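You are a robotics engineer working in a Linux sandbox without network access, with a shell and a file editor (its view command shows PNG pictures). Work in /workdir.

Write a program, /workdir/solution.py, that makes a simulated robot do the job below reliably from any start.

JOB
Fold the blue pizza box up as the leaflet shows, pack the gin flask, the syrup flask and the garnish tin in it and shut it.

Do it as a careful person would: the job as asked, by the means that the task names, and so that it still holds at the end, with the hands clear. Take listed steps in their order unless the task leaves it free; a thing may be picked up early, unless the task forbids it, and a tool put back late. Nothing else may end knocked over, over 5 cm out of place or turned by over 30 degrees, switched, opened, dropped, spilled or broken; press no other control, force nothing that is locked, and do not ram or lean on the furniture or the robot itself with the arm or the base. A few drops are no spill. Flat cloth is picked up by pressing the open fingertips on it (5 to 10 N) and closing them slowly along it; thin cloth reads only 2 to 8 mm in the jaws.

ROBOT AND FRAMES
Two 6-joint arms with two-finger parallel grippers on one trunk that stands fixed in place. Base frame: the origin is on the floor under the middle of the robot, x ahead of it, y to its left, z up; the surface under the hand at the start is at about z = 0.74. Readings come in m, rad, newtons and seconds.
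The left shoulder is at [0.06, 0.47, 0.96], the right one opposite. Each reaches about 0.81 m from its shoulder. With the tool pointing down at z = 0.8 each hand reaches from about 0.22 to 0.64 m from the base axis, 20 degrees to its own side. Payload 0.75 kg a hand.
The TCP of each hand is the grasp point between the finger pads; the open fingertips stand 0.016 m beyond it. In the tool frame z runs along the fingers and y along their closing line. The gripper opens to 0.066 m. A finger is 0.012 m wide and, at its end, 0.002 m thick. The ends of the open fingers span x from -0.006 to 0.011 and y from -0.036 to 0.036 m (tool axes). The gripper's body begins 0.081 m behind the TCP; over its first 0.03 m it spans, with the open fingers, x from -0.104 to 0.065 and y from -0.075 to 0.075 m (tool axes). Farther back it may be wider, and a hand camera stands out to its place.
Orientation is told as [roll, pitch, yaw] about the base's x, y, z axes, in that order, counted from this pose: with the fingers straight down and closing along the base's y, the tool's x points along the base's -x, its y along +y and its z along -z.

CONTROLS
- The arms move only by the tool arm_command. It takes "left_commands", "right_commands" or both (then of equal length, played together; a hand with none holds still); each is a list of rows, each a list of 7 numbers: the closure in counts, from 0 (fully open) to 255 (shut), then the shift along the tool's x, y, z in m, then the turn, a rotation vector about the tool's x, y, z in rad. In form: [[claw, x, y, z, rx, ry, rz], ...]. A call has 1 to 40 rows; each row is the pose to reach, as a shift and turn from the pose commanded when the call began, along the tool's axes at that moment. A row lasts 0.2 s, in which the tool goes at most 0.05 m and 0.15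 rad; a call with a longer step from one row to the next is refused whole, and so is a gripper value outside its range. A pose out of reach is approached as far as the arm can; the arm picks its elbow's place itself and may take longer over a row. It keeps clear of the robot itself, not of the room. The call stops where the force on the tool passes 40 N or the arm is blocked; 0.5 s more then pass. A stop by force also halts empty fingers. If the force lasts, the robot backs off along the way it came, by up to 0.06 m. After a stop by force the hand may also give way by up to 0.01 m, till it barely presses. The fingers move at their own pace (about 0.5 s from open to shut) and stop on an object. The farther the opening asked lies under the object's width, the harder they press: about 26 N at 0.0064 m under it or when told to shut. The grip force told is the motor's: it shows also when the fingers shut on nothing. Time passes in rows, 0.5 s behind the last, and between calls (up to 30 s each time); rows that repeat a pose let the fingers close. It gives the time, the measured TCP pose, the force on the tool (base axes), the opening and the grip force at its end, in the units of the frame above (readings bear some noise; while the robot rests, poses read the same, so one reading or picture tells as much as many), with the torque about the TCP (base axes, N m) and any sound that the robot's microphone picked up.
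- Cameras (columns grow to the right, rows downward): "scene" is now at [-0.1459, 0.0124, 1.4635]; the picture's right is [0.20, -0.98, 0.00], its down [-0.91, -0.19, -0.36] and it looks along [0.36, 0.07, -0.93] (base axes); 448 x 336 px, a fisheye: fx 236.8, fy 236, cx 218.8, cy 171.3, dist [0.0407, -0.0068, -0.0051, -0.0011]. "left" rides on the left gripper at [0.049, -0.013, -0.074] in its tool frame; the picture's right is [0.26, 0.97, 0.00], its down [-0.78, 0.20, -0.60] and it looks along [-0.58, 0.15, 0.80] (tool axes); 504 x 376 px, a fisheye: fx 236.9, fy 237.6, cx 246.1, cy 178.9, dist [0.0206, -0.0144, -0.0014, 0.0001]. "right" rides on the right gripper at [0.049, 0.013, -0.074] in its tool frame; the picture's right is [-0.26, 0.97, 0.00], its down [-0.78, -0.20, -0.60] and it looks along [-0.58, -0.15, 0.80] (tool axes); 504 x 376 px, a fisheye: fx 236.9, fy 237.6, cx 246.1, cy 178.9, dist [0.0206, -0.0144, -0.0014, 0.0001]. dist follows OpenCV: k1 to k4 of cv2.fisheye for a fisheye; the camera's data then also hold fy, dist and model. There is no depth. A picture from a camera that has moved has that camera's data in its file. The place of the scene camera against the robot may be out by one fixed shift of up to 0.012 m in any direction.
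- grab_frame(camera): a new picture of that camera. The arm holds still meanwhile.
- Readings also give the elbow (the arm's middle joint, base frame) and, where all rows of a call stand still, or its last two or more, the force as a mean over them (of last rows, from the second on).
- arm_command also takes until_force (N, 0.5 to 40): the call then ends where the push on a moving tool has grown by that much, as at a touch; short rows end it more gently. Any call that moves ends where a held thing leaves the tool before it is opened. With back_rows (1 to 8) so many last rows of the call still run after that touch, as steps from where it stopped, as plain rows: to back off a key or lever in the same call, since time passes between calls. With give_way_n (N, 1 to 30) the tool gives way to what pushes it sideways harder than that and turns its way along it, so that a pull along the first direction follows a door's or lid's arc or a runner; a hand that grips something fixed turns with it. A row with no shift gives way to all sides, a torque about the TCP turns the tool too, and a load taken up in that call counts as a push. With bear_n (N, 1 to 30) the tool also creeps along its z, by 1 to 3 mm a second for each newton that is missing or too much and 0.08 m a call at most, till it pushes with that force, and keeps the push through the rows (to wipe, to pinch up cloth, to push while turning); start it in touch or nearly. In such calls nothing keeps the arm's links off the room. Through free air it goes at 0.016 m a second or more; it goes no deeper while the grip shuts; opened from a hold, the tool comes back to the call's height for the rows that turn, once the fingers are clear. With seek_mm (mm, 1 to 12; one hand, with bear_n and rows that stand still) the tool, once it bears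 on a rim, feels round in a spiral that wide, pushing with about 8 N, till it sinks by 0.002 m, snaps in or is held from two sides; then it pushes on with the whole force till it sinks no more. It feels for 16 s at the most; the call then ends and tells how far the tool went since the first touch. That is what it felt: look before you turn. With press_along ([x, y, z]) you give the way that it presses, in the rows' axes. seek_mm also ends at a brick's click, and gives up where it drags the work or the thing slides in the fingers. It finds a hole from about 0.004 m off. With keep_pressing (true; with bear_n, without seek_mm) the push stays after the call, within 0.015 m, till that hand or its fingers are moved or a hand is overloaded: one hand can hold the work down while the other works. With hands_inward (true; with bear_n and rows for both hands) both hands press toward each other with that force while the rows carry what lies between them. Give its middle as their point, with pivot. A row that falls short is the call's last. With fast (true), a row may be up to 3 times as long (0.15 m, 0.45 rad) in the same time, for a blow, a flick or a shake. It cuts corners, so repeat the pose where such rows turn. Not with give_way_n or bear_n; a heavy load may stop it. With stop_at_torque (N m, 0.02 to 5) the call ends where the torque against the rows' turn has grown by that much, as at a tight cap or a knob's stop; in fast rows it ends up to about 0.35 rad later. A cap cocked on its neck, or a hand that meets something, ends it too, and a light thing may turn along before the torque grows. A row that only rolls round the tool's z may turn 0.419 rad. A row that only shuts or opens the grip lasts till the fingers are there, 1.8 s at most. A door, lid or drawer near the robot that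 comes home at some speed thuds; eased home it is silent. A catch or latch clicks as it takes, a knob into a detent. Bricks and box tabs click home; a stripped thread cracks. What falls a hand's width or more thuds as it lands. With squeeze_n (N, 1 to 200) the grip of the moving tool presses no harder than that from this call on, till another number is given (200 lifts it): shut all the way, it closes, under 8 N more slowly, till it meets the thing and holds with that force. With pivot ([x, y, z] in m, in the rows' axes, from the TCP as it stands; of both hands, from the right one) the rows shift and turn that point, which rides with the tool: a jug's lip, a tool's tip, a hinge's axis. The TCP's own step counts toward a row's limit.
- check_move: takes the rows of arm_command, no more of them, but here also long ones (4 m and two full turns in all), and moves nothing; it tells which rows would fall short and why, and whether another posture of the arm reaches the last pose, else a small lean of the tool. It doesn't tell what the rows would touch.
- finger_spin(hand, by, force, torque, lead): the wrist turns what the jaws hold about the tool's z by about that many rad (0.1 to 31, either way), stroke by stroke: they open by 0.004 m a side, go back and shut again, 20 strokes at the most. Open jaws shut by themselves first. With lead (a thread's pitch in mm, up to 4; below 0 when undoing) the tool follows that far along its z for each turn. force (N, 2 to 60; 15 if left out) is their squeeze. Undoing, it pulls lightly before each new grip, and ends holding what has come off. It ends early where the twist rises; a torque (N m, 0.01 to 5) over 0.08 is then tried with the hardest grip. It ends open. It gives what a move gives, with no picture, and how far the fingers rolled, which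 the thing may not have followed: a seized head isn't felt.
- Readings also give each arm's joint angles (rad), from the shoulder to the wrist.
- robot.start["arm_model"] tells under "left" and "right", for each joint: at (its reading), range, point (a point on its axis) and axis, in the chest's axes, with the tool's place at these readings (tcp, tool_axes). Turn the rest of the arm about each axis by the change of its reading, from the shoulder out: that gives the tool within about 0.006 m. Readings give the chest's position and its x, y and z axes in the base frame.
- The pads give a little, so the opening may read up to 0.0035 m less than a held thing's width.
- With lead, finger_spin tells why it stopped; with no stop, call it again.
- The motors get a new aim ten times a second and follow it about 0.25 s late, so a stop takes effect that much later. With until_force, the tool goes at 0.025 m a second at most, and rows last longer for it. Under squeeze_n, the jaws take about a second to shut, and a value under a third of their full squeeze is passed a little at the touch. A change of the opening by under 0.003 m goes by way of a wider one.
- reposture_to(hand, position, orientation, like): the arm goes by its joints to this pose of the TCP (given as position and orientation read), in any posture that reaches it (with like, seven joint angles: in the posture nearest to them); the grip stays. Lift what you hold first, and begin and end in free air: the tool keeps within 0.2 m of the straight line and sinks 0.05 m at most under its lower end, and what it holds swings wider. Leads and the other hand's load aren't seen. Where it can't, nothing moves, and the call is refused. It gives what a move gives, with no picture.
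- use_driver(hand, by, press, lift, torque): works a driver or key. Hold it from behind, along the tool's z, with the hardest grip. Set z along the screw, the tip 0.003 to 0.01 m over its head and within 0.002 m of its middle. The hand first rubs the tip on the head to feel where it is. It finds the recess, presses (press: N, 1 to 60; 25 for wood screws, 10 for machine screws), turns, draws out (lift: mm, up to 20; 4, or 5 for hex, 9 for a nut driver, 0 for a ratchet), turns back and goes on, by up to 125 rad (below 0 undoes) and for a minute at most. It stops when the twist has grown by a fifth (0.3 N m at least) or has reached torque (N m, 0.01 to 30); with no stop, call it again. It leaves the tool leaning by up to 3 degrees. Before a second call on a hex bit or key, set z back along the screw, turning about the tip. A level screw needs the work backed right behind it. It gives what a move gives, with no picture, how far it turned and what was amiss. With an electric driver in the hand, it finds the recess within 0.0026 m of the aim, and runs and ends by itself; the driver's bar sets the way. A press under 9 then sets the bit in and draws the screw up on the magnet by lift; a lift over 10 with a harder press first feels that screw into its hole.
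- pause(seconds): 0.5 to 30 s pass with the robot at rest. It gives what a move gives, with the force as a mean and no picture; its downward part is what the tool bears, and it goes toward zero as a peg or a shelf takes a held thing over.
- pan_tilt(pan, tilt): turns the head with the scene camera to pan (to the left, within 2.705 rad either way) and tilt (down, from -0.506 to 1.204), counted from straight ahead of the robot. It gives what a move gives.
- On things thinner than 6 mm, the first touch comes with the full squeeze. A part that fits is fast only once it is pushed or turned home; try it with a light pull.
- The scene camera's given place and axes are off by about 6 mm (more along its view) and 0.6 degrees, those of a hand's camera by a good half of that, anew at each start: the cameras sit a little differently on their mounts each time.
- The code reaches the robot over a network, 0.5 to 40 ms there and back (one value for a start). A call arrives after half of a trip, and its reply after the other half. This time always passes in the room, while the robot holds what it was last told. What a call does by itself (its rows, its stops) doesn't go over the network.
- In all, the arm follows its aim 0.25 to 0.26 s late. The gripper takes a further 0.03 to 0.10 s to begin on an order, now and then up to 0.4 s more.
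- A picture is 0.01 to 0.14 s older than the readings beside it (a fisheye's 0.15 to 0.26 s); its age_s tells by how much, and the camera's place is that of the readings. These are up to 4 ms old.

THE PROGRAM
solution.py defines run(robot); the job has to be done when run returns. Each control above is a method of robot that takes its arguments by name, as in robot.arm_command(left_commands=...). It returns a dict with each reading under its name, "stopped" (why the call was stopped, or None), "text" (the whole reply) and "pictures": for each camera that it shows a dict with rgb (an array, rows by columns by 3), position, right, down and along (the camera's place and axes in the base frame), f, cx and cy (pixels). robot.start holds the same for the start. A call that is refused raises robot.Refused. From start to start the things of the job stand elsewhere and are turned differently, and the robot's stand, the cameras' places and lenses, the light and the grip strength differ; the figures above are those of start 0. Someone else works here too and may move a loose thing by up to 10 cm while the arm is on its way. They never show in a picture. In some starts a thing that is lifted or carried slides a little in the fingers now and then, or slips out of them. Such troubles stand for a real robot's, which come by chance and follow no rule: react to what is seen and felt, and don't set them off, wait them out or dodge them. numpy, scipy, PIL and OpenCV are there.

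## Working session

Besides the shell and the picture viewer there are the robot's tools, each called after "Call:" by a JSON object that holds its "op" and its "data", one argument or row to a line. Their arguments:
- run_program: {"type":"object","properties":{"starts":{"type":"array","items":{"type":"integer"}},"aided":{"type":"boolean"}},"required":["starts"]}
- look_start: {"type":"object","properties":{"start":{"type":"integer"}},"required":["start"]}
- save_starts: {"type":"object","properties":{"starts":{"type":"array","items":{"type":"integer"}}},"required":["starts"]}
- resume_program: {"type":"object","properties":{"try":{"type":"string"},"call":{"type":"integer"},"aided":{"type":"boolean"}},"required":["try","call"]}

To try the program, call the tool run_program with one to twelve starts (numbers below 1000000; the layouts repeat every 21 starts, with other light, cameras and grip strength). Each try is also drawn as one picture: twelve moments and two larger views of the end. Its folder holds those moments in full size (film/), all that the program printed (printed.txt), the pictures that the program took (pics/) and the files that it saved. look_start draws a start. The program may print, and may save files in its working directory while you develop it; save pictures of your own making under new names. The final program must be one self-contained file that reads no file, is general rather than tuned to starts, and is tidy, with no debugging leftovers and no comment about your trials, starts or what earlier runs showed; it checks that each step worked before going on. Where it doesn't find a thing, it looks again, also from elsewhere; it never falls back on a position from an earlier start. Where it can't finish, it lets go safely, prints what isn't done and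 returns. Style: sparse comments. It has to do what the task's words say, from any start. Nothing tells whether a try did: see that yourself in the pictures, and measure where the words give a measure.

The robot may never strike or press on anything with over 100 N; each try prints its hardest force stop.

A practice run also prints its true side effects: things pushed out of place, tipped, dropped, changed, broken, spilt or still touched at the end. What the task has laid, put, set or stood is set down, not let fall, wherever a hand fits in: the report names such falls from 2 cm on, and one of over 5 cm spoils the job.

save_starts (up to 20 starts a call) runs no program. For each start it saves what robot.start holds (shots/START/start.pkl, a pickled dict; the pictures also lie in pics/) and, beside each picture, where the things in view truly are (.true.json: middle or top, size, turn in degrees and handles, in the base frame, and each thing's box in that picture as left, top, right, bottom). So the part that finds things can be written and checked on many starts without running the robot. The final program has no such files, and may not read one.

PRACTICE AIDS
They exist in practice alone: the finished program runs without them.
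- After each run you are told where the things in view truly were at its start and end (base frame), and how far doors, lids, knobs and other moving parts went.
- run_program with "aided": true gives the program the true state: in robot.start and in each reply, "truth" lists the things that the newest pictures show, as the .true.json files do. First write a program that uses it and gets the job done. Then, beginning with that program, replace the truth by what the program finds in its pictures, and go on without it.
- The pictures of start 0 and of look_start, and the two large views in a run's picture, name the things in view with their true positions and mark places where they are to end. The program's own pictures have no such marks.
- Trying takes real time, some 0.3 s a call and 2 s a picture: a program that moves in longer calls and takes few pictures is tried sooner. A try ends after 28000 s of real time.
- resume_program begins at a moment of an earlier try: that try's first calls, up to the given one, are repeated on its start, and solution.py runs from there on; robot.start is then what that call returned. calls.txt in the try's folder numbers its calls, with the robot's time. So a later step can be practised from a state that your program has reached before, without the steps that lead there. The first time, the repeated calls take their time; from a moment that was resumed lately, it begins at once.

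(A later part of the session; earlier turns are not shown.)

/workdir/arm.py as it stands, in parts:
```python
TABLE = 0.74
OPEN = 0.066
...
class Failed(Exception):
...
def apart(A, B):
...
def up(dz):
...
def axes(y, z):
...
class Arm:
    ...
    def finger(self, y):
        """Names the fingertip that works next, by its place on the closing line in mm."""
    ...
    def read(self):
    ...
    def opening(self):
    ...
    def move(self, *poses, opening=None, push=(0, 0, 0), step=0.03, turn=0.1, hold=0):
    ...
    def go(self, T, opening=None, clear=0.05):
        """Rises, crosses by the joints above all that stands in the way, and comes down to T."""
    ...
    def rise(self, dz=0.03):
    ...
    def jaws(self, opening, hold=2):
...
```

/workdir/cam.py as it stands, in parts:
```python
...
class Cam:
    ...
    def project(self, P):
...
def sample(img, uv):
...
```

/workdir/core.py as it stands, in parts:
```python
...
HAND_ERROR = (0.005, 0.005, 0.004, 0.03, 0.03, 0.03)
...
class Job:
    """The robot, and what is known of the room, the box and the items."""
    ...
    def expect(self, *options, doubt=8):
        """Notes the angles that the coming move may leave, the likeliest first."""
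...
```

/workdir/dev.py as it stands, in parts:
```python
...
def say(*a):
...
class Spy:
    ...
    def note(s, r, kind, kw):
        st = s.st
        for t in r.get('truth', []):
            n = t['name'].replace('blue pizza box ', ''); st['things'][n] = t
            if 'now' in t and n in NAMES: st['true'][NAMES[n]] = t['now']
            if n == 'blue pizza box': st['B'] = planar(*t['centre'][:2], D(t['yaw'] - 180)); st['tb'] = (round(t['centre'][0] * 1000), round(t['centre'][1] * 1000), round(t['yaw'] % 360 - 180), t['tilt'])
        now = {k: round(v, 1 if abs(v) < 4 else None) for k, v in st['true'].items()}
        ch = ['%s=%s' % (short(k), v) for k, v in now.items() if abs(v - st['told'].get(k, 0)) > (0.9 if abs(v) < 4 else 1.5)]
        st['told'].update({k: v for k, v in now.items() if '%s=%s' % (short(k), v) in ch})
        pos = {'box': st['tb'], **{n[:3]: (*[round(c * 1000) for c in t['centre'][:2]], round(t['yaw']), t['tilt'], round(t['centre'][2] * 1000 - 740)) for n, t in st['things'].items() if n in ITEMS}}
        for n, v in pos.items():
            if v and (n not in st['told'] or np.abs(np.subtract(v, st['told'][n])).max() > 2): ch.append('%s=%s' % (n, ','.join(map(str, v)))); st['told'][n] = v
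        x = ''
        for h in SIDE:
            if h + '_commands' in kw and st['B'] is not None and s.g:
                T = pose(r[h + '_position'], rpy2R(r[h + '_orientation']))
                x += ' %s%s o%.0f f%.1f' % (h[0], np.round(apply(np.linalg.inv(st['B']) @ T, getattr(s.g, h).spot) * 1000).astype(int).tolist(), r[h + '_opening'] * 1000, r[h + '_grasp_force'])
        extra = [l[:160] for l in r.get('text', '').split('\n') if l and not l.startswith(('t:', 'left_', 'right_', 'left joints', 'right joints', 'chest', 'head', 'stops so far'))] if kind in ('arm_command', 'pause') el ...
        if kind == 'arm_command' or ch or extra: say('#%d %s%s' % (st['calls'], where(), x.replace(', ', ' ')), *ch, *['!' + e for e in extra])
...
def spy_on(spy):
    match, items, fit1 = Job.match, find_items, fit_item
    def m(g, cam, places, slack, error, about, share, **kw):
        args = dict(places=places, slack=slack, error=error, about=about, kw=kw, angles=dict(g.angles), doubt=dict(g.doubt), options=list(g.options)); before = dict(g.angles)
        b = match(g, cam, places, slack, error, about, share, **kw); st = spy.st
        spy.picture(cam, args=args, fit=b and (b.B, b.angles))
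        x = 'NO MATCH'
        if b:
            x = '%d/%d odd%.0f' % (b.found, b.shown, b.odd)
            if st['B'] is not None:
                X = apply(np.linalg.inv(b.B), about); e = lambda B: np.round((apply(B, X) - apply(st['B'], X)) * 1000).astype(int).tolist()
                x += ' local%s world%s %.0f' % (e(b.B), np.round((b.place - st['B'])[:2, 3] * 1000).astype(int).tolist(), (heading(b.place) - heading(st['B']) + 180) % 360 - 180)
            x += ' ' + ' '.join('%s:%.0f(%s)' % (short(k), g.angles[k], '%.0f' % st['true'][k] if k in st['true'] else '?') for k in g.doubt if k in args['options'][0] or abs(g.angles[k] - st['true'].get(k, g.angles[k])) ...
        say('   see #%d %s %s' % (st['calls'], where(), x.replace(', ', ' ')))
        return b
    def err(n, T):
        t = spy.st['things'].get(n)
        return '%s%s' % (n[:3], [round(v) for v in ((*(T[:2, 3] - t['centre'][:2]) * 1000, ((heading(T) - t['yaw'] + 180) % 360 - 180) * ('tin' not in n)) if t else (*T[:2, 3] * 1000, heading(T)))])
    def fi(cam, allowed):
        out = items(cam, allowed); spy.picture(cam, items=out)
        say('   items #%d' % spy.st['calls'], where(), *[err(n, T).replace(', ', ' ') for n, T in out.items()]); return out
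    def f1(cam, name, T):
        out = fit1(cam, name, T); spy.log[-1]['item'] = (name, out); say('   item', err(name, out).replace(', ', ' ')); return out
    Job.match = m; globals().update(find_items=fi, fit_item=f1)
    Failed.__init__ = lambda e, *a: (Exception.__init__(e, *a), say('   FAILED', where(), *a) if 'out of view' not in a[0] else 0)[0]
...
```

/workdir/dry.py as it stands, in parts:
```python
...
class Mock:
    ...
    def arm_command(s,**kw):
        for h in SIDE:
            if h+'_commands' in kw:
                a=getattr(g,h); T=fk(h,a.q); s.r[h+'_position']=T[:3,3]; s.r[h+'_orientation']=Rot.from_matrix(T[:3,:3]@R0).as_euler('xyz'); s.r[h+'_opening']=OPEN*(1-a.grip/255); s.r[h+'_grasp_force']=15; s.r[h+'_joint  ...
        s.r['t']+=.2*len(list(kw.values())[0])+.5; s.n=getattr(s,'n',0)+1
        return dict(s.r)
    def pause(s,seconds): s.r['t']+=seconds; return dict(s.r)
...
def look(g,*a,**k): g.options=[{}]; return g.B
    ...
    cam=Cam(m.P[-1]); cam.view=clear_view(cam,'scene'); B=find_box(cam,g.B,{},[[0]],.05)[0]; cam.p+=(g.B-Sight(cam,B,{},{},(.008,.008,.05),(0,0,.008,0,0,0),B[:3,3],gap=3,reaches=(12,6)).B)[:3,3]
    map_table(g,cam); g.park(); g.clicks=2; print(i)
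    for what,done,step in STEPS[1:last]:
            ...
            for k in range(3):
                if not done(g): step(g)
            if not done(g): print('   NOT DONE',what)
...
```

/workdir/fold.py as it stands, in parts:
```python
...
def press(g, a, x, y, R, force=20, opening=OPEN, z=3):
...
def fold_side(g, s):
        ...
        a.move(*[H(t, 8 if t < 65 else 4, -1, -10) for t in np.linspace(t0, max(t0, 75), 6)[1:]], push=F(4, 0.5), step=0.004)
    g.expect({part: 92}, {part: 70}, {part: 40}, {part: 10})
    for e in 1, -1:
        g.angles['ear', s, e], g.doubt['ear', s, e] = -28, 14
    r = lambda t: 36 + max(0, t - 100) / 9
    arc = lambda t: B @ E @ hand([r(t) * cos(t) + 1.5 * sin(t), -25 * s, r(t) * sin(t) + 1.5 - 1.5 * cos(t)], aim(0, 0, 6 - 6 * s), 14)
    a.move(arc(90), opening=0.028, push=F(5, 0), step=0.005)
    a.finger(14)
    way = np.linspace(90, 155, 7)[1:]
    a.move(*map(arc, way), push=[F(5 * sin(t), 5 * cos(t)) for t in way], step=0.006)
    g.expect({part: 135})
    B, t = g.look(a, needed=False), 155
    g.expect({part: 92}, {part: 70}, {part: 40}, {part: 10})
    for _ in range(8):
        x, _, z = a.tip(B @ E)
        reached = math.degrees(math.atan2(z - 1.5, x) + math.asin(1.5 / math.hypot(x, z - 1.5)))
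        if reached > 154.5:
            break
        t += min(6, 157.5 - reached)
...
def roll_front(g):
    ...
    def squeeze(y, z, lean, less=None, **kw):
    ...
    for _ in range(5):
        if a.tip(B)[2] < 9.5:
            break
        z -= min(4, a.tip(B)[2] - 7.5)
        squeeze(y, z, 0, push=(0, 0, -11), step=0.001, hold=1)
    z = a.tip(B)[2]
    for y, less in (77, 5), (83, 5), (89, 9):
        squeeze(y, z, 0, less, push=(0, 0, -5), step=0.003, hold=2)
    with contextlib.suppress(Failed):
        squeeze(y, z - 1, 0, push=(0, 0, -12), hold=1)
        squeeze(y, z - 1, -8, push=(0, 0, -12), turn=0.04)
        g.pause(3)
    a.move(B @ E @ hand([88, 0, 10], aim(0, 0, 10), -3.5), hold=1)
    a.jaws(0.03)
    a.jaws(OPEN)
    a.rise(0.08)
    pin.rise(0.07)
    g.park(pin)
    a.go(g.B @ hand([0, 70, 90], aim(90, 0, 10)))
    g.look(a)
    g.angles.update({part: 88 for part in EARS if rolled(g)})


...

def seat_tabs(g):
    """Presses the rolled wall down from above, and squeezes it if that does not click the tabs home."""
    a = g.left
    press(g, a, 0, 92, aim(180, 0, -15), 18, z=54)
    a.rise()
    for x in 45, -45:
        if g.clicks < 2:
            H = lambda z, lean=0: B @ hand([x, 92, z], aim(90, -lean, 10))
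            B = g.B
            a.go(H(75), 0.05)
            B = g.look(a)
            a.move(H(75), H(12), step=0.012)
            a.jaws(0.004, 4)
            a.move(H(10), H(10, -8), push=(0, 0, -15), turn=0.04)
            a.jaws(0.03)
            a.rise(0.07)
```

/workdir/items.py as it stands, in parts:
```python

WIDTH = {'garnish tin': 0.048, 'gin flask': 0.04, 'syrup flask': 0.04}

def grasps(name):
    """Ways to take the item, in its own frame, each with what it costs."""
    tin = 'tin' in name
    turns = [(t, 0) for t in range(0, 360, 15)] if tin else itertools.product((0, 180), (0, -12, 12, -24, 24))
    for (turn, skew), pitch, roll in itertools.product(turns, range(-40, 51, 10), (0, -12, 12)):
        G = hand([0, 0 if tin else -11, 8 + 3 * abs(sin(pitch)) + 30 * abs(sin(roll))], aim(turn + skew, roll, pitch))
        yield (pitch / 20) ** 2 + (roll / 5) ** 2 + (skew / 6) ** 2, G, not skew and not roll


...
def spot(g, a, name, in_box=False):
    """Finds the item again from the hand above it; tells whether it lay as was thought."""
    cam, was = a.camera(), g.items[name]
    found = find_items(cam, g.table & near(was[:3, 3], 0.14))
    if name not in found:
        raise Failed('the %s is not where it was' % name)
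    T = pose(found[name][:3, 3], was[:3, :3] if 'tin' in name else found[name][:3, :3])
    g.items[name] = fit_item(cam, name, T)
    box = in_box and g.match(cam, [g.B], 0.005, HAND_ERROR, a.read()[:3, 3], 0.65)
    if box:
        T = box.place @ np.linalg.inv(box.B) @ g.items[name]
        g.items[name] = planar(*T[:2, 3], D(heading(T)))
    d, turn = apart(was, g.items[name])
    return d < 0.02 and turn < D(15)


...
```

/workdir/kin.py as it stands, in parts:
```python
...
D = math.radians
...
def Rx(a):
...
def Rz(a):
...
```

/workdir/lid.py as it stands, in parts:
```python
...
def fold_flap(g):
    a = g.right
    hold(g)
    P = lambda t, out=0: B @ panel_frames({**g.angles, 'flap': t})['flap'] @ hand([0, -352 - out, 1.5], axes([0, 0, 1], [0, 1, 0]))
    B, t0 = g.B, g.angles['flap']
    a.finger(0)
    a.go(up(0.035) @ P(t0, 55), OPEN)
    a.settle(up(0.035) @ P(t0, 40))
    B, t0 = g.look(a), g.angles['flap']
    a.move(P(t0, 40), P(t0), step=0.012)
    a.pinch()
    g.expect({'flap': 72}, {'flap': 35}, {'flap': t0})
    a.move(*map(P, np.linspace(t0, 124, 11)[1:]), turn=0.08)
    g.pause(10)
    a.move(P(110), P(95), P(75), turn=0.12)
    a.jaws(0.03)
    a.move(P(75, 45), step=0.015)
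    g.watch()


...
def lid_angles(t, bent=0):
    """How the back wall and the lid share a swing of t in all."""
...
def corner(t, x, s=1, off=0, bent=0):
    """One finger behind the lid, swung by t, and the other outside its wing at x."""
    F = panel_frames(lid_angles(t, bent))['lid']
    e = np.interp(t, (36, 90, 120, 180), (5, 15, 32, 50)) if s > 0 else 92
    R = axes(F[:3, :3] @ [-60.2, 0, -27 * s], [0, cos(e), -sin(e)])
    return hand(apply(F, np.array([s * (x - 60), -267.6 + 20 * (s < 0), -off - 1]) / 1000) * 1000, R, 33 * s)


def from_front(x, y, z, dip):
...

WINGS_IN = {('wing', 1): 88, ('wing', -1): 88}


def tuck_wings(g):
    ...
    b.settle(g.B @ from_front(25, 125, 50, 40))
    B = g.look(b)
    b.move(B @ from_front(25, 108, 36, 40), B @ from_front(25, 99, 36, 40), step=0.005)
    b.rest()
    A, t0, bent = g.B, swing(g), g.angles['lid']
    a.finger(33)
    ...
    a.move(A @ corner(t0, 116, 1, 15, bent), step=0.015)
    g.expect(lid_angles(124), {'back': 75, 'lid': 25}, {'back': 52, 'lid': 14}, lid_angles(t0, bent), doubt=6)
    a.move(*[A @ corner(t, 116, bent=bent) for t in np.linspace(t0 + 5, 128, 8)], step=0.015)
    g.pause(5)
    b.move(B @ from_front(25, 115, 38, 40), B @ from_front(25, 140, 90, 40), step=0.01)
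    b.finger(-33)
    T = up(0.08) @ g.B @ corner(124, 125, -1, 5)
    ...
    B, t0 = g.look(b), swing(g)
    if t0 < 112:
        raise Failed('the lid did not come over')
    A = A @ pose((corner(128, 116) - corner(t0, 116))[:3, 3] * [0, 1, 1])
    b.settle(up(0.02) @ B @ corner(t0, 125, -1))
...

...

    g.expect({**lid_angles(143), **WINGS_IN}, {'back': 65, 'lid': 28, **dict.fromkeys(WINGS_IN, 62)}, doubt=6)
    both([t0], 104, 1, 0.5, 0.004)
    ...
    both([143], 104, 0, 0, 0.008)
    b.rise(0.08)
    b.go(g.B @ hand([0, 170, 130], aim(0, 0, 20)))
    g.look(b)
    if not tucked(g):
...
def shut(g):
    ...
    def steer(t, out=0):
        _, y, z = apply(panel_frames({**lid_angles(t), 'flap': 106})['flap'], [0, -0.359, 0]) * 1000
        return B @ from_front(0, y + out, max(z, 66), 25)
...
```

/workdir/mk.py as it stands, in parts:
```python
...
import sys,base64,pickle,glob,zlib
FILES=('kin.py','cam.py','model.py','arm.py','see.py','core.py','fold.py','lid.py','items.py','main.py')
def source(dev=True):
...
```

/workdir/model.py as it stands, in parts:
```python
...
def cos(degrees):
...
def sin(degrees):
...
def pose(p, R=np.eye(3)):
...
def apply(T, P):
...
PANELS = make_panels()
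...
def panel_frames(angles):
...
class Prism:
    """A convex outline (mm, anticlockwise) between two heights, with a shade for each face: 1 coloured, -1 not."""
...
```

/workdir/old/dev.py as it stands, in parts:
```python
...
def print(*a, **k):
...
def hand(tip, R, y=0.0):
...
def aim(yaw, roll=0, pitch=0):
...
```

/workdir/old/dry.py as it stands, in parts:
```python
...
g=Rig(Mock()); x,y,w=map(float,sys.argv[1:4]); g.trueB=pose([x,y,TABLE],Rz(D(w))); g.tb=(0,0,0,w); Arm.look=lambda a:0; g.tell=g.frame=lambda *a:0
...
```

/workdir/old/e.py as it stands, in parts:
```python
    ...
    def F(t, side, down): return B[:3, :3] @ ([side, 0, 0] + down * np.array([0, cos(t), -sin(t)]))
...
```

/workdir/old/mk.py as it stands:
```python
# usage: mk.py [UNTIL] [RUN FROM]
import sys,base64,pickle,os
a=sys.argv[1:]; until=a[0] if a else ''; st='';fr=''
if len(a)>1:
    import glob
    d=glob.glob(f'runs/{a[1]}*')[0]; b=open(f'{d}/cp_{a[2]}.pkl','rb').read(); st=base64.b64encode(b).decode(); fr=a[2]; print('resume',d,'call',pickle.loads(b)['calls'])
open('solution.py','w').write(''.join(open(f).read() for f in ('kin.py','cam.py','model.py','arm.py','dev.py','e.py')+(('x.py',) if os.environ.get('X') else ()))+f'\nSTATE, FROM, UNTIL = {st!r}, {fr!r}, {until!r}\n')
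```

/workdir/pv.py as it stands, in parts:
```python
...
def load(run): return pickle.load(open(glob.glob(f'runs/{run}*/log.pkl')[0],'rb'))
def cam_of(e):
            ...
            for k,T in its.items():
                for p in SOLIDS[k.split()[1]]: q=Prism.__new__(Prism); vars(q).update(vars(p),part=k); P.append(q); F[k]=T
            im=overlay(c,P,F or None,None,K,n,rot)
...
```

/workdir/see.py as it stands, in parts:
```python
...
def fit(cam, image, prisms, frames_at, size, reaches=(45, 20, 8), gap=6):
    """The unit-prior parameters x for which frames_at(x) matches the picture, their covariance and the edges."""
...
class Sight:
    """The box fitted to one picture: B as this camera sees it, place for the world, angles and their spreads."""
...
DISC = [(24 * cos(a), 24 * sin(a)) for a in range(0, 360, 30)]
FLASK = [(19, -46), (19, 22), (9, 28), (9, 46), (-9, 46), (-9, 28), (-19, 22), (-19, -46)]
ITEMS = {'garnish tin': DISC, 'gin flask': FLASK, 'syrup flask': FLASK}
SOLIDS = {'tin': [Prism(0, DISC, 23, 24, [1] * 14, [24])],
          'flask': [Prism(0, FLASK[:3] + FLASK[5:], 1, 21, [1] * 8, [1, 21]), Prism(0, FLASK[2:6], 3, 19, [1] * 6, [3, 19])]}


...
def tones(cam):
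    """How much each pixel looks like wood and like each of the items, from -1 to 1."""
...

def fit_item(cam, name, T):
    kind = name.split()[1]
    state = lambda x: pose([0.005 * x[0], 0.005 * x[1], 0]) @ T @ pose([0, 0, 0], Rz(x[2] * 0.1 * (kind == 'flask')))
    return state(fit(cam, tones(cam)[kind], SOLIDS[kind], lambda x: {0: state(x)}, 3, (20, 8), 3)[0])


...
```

```bash
cd /workdir && python3 - <<'E'
def sub(f,a,b):
    s=open(f).read(); assert s.count(a)==1,(f,a,s.count(a)); open(f,'w').write(s.replace(a,b))
sub('see.py','''SOLIDS = {'tin': [Prism(0, DISC, 23, 24, [1] * 14, [24])],
          'flask': [Prism(0, FLASK[:3] + FLASK[5:], 1, 21, [1] * 8, [1, 21]), Prism(0, FLASK[2:6], 3, 19, [1] * 6, [3, 19])]}
''','''GLASS = [Prism(0, FLASK[:3] + FLASK[5:], 1, 21, [1] * 8, [1, 21]), Prism(0, FLASK[2:6], 3, 19, [1] * 6, [3, 19])]
''')
sub('see.py','''def fit_item(cam, name, T):
    kind = name.split()[1]
    state = lambda x: pose([0.005 * x[0], 0.005 * x[1], 0]) @ T @ pose([0, 0, 0], Rz(x[2] * 0.1 * (kind == 'flask')))
    return state(fit(cam, tones(cam)[kind], SOLIDS[kind], lambda x: {0: state(x)}, 3, (20, 8), 3)[0])
''','''def fit_flask(cam, T):
    state = lambda x: pose([0.005 * x[0], 0.005 * x[1], 0]) @ T @ pose([0, 0, 0], Rz(x[2] * 0.1))
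    return state(fit(cam, tones(cam)['flask'], GLASS, lambda x: {0: state(x)}, 3, (20, 8), 3)[0])


def fit_tin(cam, T):
    """Fits the two rings of the lid's label and rim, whose size also gives the distance."""
    image = np.log(cv2.GaussianBlur(cam.rgb.astype(np.float32), (0, 0), 0.7) + 20)
    ring = np.array([(cos(a), sin(a), 0) for a in range(0, 360, 12)])
    top = T[:3, 3] + [0, 0, 0.024]
    for span in 0.012, 0.002:
        x, y, k = np.stack(np.meshgrid(*[np.linspace(-span, span, 13)] * 3)).reshape(3, -1)
        P = top + np.c_[x, y, 0 * x] + np.outer(2 * k, (top - cam.p) / np.linalg.norm(top - cam.p))
        at = lambda r: sample(image, cam.project(P[:, None] + r * ring))
        edge = lambda r: np.tanh(np.linalg.norm(at(r - 0.0012) - at(r + 0.0012), axis=2) / 0.5).mean(1)
        top = P[np.argmax(edge(0.0188) + edge(0.024) - 0.03 * ((P[:, 2] - TABLE - 0.024) / 0.008) ** 2)]
    return pose(top - [0, 0, 0.024], T[:3, :3])
''')
sub('items.py',"""    T = pose(found[name][:3, 3], was[:3, :3] if 'tin' in name else found[name][:3, :3])
    g.items[name] = fit_item(cam, name, T)
""","""    g.items[name] = fit_tin(cam, pose(found[name][:3, 3], was[:3, :3])) if 'tin' in name else fit_flask(cam, found[name])
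""")
sub('items.py',"""        G = hand([0, 0 if tin else -11, 8 + 3 * abs(sin(pitch)) + 30 * abs(sin(roll))], aim(turn + skew, roll, pitch))
""","""        low = 8 + 3 * abs(sin(pitch)) + 30 * abs(sin(roll))
        G = hand([0, 0 if tin else -11, 17], aim(turn + skew, roll, pitch)) @ up((17 - low) / cos(pitch) / 1000)
""")
sub('dev.py',"match, items, fit1 = Job.match, find_items, fit_item","match, items = Job.match, find_items")
sub('dev.py',"""    def f1(cam, name, T):
        out = fit1(cam, name, T); spy.log[-1]['item'] = (name, out); say('   item', err(name, out).replace(', ', ' ')); return out
    Job.match = m; globals().update(find_items=fi, fit_item=f1)""","""    def f1(fit1):
        def f(cam, T):
            out = fit1(cam, T); found = spy.log[-1]['items']; name = min(found, key=lambda n: apart(found[n], out)[0])
            spy.log[-1]['item'] = (name, out); say('   item', err(name, out).replace(', ', ' '), 'z%.0f' % (out[2, 3] * 1000 - 740)); return out
        return f
    Job.match = m; globals().update(find_items=fi, fit_tin=f1(fit_tin), fit_flask=f1(fit_flask))""")
sub('dev.py',"r[h + '_opening'] * 1000, r[h + '_grasp_force'])","r[h + '_opening'] * 1000, r[h + '_grasp_force'])\n                F = np.array(r[h + '_contact_force']); x += ' F%s' % np.round(F).astype(int).tolist() if np.linalg.norm(F) > 27 else ''")
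sub('pv.py',"SOLIDS[k.split()[1]]","(GLASS if 'flask' in k else [Prism(0, DISC, 23, 24, [1] * 14, [24])])")
E
cat > t.py <<'E'
from pv import *
import time
ims=[]
for d in sorted(glob.glob('runs/07[1-4]*/log.pkl')):
    for e in pickle.load(open(d,'rb')):
        if 'item' in e and 'tin' in e['item'][0]:
            c=cam_of(e); t0=time.time(); T=fit_tin(c,e['items']['garnish tin']); dt=time.time()-t0; u,v=c.project(T[:3,3]+[0,0,.024]).astype(int)
            im=cv2.getRectSubPix(c.rgb,(130,130),(float(u),float(v))); 
            for p in c.project(apply(T,np.c_[DISC,[24]*12]/1000)): cv2.circle(im,(int(p[0]-u+65),int(p[1]-v+65)),1,(255,0,0),-1)
            tr=np.array(e['things']['garnish tin']['centre'])-[0,0,.012]
            cv2.putText(im,d[5:8]+d[14:16]+' %d'%e['call'],(2,10),0,.35,(255,255,0)); cv2.putText(im,'%d %d %d'%tuple((T[:3,3]-tr)*1000),(2,125),0,.4,(0,255,0)); ims.append(im)
print(len(ims),dt); ims+=[ims[0]*0]*(-len(ims)%9)
cv2.imwrite('v/b.png',np.vstack([np.hstack(ims[i:i+9]) for i in range(0,len(ims),9)])[...,::-1])
E
python3 t.py
```

```text
42 0.03867030143737793
```

View /workdir/v/b.png

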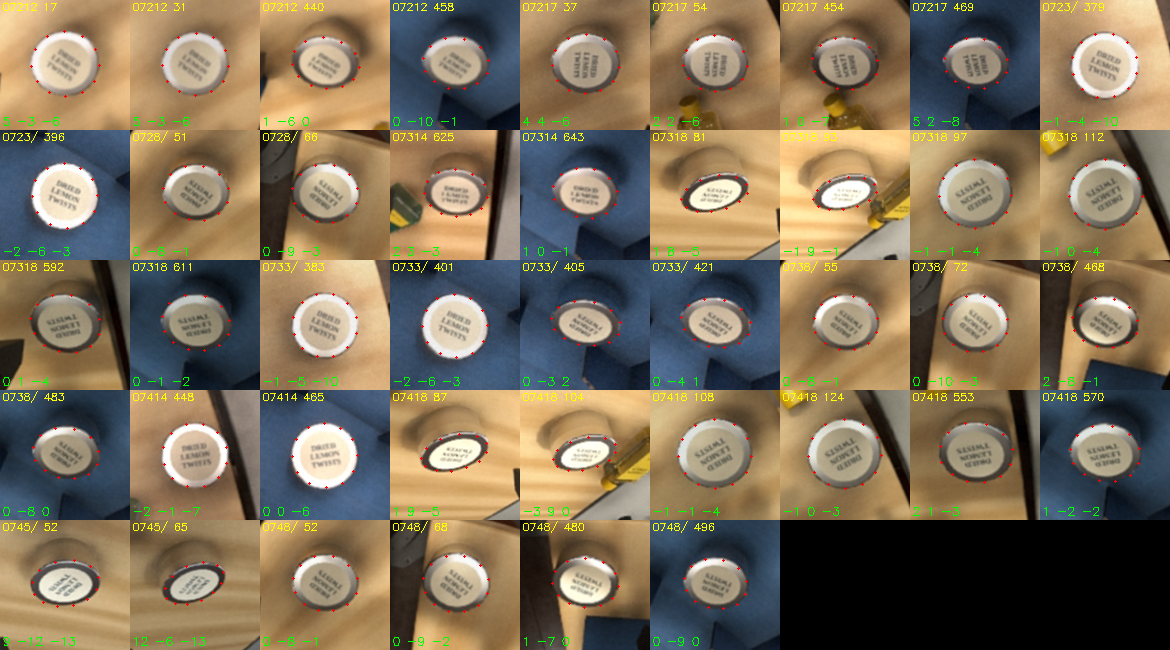

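```bash
cd /workdir && cat > t.py <<'E'
from pv import *
np.set_printoptions(precision=1,suppress=True,linewidth=200)
ring=np.array([(cos(a),sin(a),0) for a in range(0,360,6)]); prof=[]
for d in sorted(glob.glob('runs/07[1-4]*/log.pkl')):
    for e in pickle.load(open(d,'rb')):
        if 'item' in e and 'tin' in e['item'][0]:
            tr=np.array(e['things']['garnish tin']['centre'])-[0,0,.012]
            if tr[2]<.742: continue
            c=cam_of(e); T=fit_tin(c,e['items']['garnish tin'])
            s=Sight(c,e['trueB'],{**dict.fromkeys(PANELS,0),**e['true']},{},(.005,.005,.02),HAND_ERROR,c.p+c.R[:,2]*.08)
            X=apply(e['trueB']@np.linalg.inv(s.B),T[:3,3]); 
            dist=np.linalg.norm(T[:3,3]+[0,0,.024]-c.p); eye=apply(e['trueB']@np.linalg.inv(s.B),c.p); dt=np.linalg.norm(tr+[0,0,.024]-eye)
            print(d[5:16],e['call'],s.found,s.shown,(X-tr)*1000,'ratio %.3f'%(dist/dt))
E
python3 t.py
```

```text
072_start12 458 113 121 [ 0.5 -0.8 -1. ] ratio 1.010
072_start17 469 114 126 [ 0.9 -3.3 -2.9] ratio 1.023
072_start3/ 396 131 132 [ 0.  -1.4 -5.6] ratio 1.035
073_start14 643 121 135 [ 1.2 -1.1 -1.4] ratio 1.012
073_start18 611 124 145 [ 1.1 -1.5 -3.6] ratio 1.024
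073_start3/ 401 133 134 [-1.1 -1.1 -5.9] ratio 1.036
073_start3/ 405 105 114 [-0.8  0.3 -0.6] ratio 1.001
073_start3/ 421 111 121 [-0.  -0.4 -1.4] ratio 1.009
073_start8/ 483 120 125 [ 1.5 -2.2 -2.6] ratio 1.024
074_start14 465 134 138 [ 0.3 -0.8 -5.7] ratio 1.034
074_start18 570 107 129 [ 1.9 -2.8 -3.8] ratio 1.031
074_start8/ 496 131 141 [ 1.3 -3.  -3.6] ratio 1.029
```

```bash
cd /workdir && python3 - <<'E'
def sub(f,a,b):
    s=open(f).read(); assert s.count(a)==1,(f,a,s.count(a)); open(f,'w').write(s.replace(a,b))
sub('see.py',"edge(0.0188) + edge(0.024)","edge(0.0184) + edge(0.0235)")
sub('fold.py',"""        g.pause(10)
        a.move(*map(P, np.linspace(most, 90, 5)), turn=0.12)
""","""        g.pause(10)
        if a.opening() < 0.001:
            raise Failed('the ear slipped from the fingers')
        g.expect({part: rest}, {part: 55}, doubt=5)
        a.move(*map(P, np.linspace(most, 90, 5)), turn=0.12)
""")
sub('fold.py',"""    with contextlib.suppress(Failed):
        squeeze(y, z - 1, 0, push=(0, 0, -12), hold=1)
        squeeze(y, z - 1, -8, push=(0, 0, -12), turn=0.04)
        g.pause(3)
    a.move(B @ E @ hand([88, 0, 10], aim(0, 0, 10), -3.5), hold=1)
    a.jaws(0.03)
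    a.jaws(OPEN)
    a.rise(0.08)
""","""    g.pause(4)
    squeeze(y, z + 2, 0)
    a.jaws(0.03)
    a.jaws(OPEN)
    a.rise(0.08)
""")
s=open('fold.py').read(); i=s.index('def seat_tabs(g):')
s=s[:i]+'''def seat_tabs(g):
    """Squeezes the rolled wall and drags it down, or presses on it from above, till the tabs click home."""
    a = g.left
    H = lambda z, lean=0: B @ hand([x, 92, z], aim(90, -lean, 10))
    for x in 0, 45, -45:
        if g.clicks < 2:
            B = g.B
            a.finger(0)
            a.go(H(75), 0.05)
            B = g.look(a)
            a.move(H(75), H(14), step=0.012)
            a.jaws(0.004, 4)
            a.move(H(12), H(12, -8), push=(0, 0, -14), turn=0.04)
            a.move(H(12, -4))
            a.jaws(0.03)
            a.rise(0.07)
        if g.clicks < 2:
            press(g, a, x, 92, aim(180, 0, -15), 18, z=54)
            a.rise()
'''
open('fold.py','w').write(s)
sub('fold.py',"""    way = np.linspace(90, 155, 7)[1:]
    a.move(*map(arc, way), push=[F(5 * sin(t), 5 * cos(t)) for t in way], step=0.006)
""","""    for way, step in ((100, 110, 120), 0.006), ((128, 136, 143, 149, 155), 0.0025):
        a.move(*map(arc, way), push=[F(5 * sin(t), 5 * cos(t)) for t in way], step=step, hold=8 * (way[-1] < 155))
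""")
sub('lid.py',"""    F = panel_frames(lid_angles(t, bent))['lid']
    e = np.interp(t, (36, 90, 120, 180), (5, 15, 32, 50)) if s > 0 else 92
    R = axes(F[:3, :3] @ [-60.2, 0, -27 * s], [0, cos(e), -sin(e)])
""","""    F = panel_frames(lid_angles(t, bent))['lid']
    e = np.interp(t, (36, 90, 120, 180), (5, 15, 32, 50)) if s > 0 else 92
    R = axes(Rx(-D(max(t, 42))) @ [-60.2, 0, -27 * s], [0, cos(e), -sin(e)])
""")
sub('lid.py',"g.expect(lid_angles(124), {'back': 75, 'lid': 25}, {'back': 52, 'lid': 14}, lid_angles(t0, bent), doubt=6)","g.expect(lid_angles(124), lid_angles(136), SPRUNG, lid_angles(t0, bent), doubt=6)")
sub('lid.py',"b.move(B @ from_front(25, 115, 38, 40), B @ from_front(25, 140, 90, 40), step=0.01)","b.move(*[B @ from_front(25, y, z, 40) for y, z in ((115, 38), (145, 90), (145, 220))], step=0.02)")
sub('lid.py',"""    if t0 < 112:
        raise Failed('the lid did not come over')
""","""    shift, turn = apart(g.B, A)
    if t0 < 112 or shift > 0.02 or turn > D(7):
        raise Failed('the lid did not come over squarely')
""")
sub('lid.py',"{'back': 65, 'lid': 28, **dict.fromkeys(WINGS_IN, 62)}, doubt=6)","*[{**lid, **dict.fromkeys(WINGS_IN, 56)} for lid in (lid_angles(140), SPRUNG)], doubt=6)")
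sub('lid.py',"""    b.rise(0.08)
    b.go(g.B @ hand([0, 170, 130], aim(0, 0, 20)))
""","""    b.rise(0.11)
    b.move(pose([0, 0.17, 0]) @ b.want)
    b.go(g.B @ hand([0, 170, 130], aim(0, 0, 20)))
""")
sub('lid.py',"WINGS_IN = {('wing', 1): 88, ('wing', -1): 88}\n","WINGS_IN = {('wing', 1): 88, ('wing', -1): 88}\nSPRUNG = {'back': 46, 'lid': 22}\n")
sub('lid.py',"'flap': 106}","'flap': 102}")
E
cat > t.py <<'E'
from mk import source
exec(source(False))
print(panel_frames(lid_angles(70))['lid'][:3,:3].round(2), Rx(-D(70)).round(2))
E
python3 t.py; python3 dry.py 0 5 6 11 15 18 2>&1 | cut -c1-430
```

```text
[[ 1.    0.    0.  ]
 [ 0.    0.34  0.94]
 [ 0.   -0.94  0.34]] [[ 1.    0.    0.  ]
 [ 0.    0.34  0.94]
 [ 0.   -0.94  0.34]]
0
    FAILED fold_ears:236 the ear slipped from the fingers
   t 266 calls 108 cpu 1 {}
5
    FAILED fold_ears:236 the ear slipped from the fingers
   t 322 calls 140 cpu 2 {}
6
    FAILED fold_ears:236 the ear slipped from the fingers
   t 307 calls 130 cpu 2 {}
11
    FAILED fold_ears:236 the ear slipped from the fingers
   t 297 calls 122 cpu 1 {}
15
    FAILED fold_ears:236 the ear slipped from the fingers
   t 345 calls 144 cpu 2 {}
18
    FAILED fold_ears:236 the ear slipped from the fingers
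   t 380 calls 162 cpu 3 {'park:48 far': 597}
```

```bash
cd /workdir && sed -i "s/s.r\[h+'_opening'\]=OPEN\*(1-a.grip\/255)/s.r[h+'_opening']=max(.002,OPEN*(1-a.grip\/255))/; s/g.park(); g.clicks=2; print(i)/g.park(); print(i)/; s/if not done(g): step(g)$/if not done(g): step(g); g.clicks=2*('click' in what)/" dry.py && python3 dry.py 0 1 2 3 4 5 6 7 8 9 10 11 12 13 14 15 16 17 18 19 2>&1 | cut -c1-230 | paste - - | head -40
```

```text
0	    FAILED seat_tabs:334 the left hand cannot reach [ 0.4 -0.   0.8]
   t 516 calls 204 cpu 2 {}	1
    FAILED seat_tabs:334 the left hand cannot reach [ 0.4 -0.   0.8]	   t 534 calls 215 cpu 2 {}
2	    FAILED seat_tabs:334 the left hand cannot reach [ 0.4 -0.   0.8]
   t 558 calls 227 cpu 2 {}	3
    FAILED seat_tabs:334 the left hand cannot reach [ 0.4 -0.   0.8]	   t 517 calls 207 cpu 2 {'scoop:147<fold_side:174 room': -7}
4	    FAILED seat_tabs:334 the left hand cannot reach [ 0.4 -0.   0.8]
   t 555 calls 225 cpu 2 {}	5
    FAILED seat_tabs:334 the left hand cannot reach [ 0.4 -0.   0.8]	   t 572 calls 236 cpu 3 {}
6	    FAILED seat_tabs:334 the left hand cannot reach [ 0.4 -0.   0.8]
   t 558 calls 226 cpu 2 {}	7
    FAILED seat_tabs:334 the left hand cannot reach [ 0.4 -0.   0.8]	   t 539 calls 215 cpu 2 {}
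8	    FAILED seat_tabs:334 the left hand cannot reach [ 0.4 -0.   0.8]
   t 555 calls 227 cpu 3 {}	9
    FAILED seat_tabs:334 the left hand cannot reach [ 0.4 -0.   0.8]	   t 548 calls 225 cpu 2 {}
10	    FAILED seat_tabs:334 the left hand cannot reach [ 0.4 -0.   0.8]
   t 515 calls 207 cpu 2 {}	11
    FAILED seat_tabs:334 the left hand cannot reach [ 0.4 -0.   0.8]	   t 547 calls 218 cpu 2 {}
12	    FAILED seat_tabs:334 the left hand cannot reach [ 0.4 -0.   0.8]
   t 531 calls 215 cpu 2 {}	13
    FAILED seat_tabs:334 the left hand cannot reach [ 0.4 -0.   0.8]	   t 531 calls 215 cpu 2 {}
14	    FAILED seat_tabs:334 the left hand cannot reach [ 0.4 -0.   0.8]
   t 551 calls 225 cpu 2 {}	15
    FAILED seat_tabs:334 the left hand cannot reach [ 0.4 -0.   0.8]	   t 595 calls 240 cpu 3 {}
16	    FAILED seat_tabs:334 the left hand cannot reach [ 0.4 -0.   0.8]
   t 552 calls 225 cpu 2 {}	17
    FAILED seat_tabs:334 the left hand cannot reach [ 0.4 -0.   0.8]	   t 551 calls 225 cpu 2 {}
18	    FAILED seat_tabs:334 the left hand cannot reach [ 0.4 -0.   0.8]
   t 631 calls 258 cpu 3 {'park:48 far': 597}	19
    FAILED seat_tabs:334 the left hand cannot reach [ 0.4 -0.   0.8]	   t 534 calls 215 cpu 2 {}
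```

```bash
cd /workdir && sed -i 's/hand(\[x, 92, z\], aim(90, -lean, 10))/hand([x, 92, z], aim(90, -lean, 16))/; s/for x in 0, 45, -45:/for x in 0, -45, 30:/' fold.py && python3 dry.py 0 1 2 3 4 5 6 7 8 9 10 11 12 13 14 15 16 17 18 19 2>&1 | cut -c1-230 | tr '\n' ' ' | sed 's/ \([0-9]\+\)  \+t /\n\1 t /g'
```

```text
0    t 871 calls 353 cpu 3 {}
1 t 890 calls 364 cpu 3 {}
2 t 918 calls 377 cpu 4 {}
3 t 877 calls 356 cpu 3 {'scoop:147<fold_side:174 room': -7}
4 t 910 calls 374 cpu 3 {}
5 t 928 calls 385 cpu 4 {}
6 t 912 calls 375 cpu 4 {}
7 t 900 calls 364 cpu 3 {}
8 t 914 calls 376 cpu 4 {}
9 t 907 calls 374 cpu 4 {}
10 t 876 calls 356 cpu 3 {}
11 t 905 calls 367 cpu 4 {}
12 t 912 calls 374 cpu 4 {}
13 t 889 calls 364 cpu 3 {}
14 t 910 calls 374 cpu 4 {}
15 t 952 calls 389 cpu 4 {}
16 t 918 calls 375 cpu 4 {}
17 t 902 calls 374 cpu 4 {}
18 t 988 calls 407 cpu 5 {'park:48 far': 597}
19 t 886 calls 364 cpu 3 {} 
```

```bash
cd /workdir; python3 mk.py 99 4
```

```text
(no output)
```

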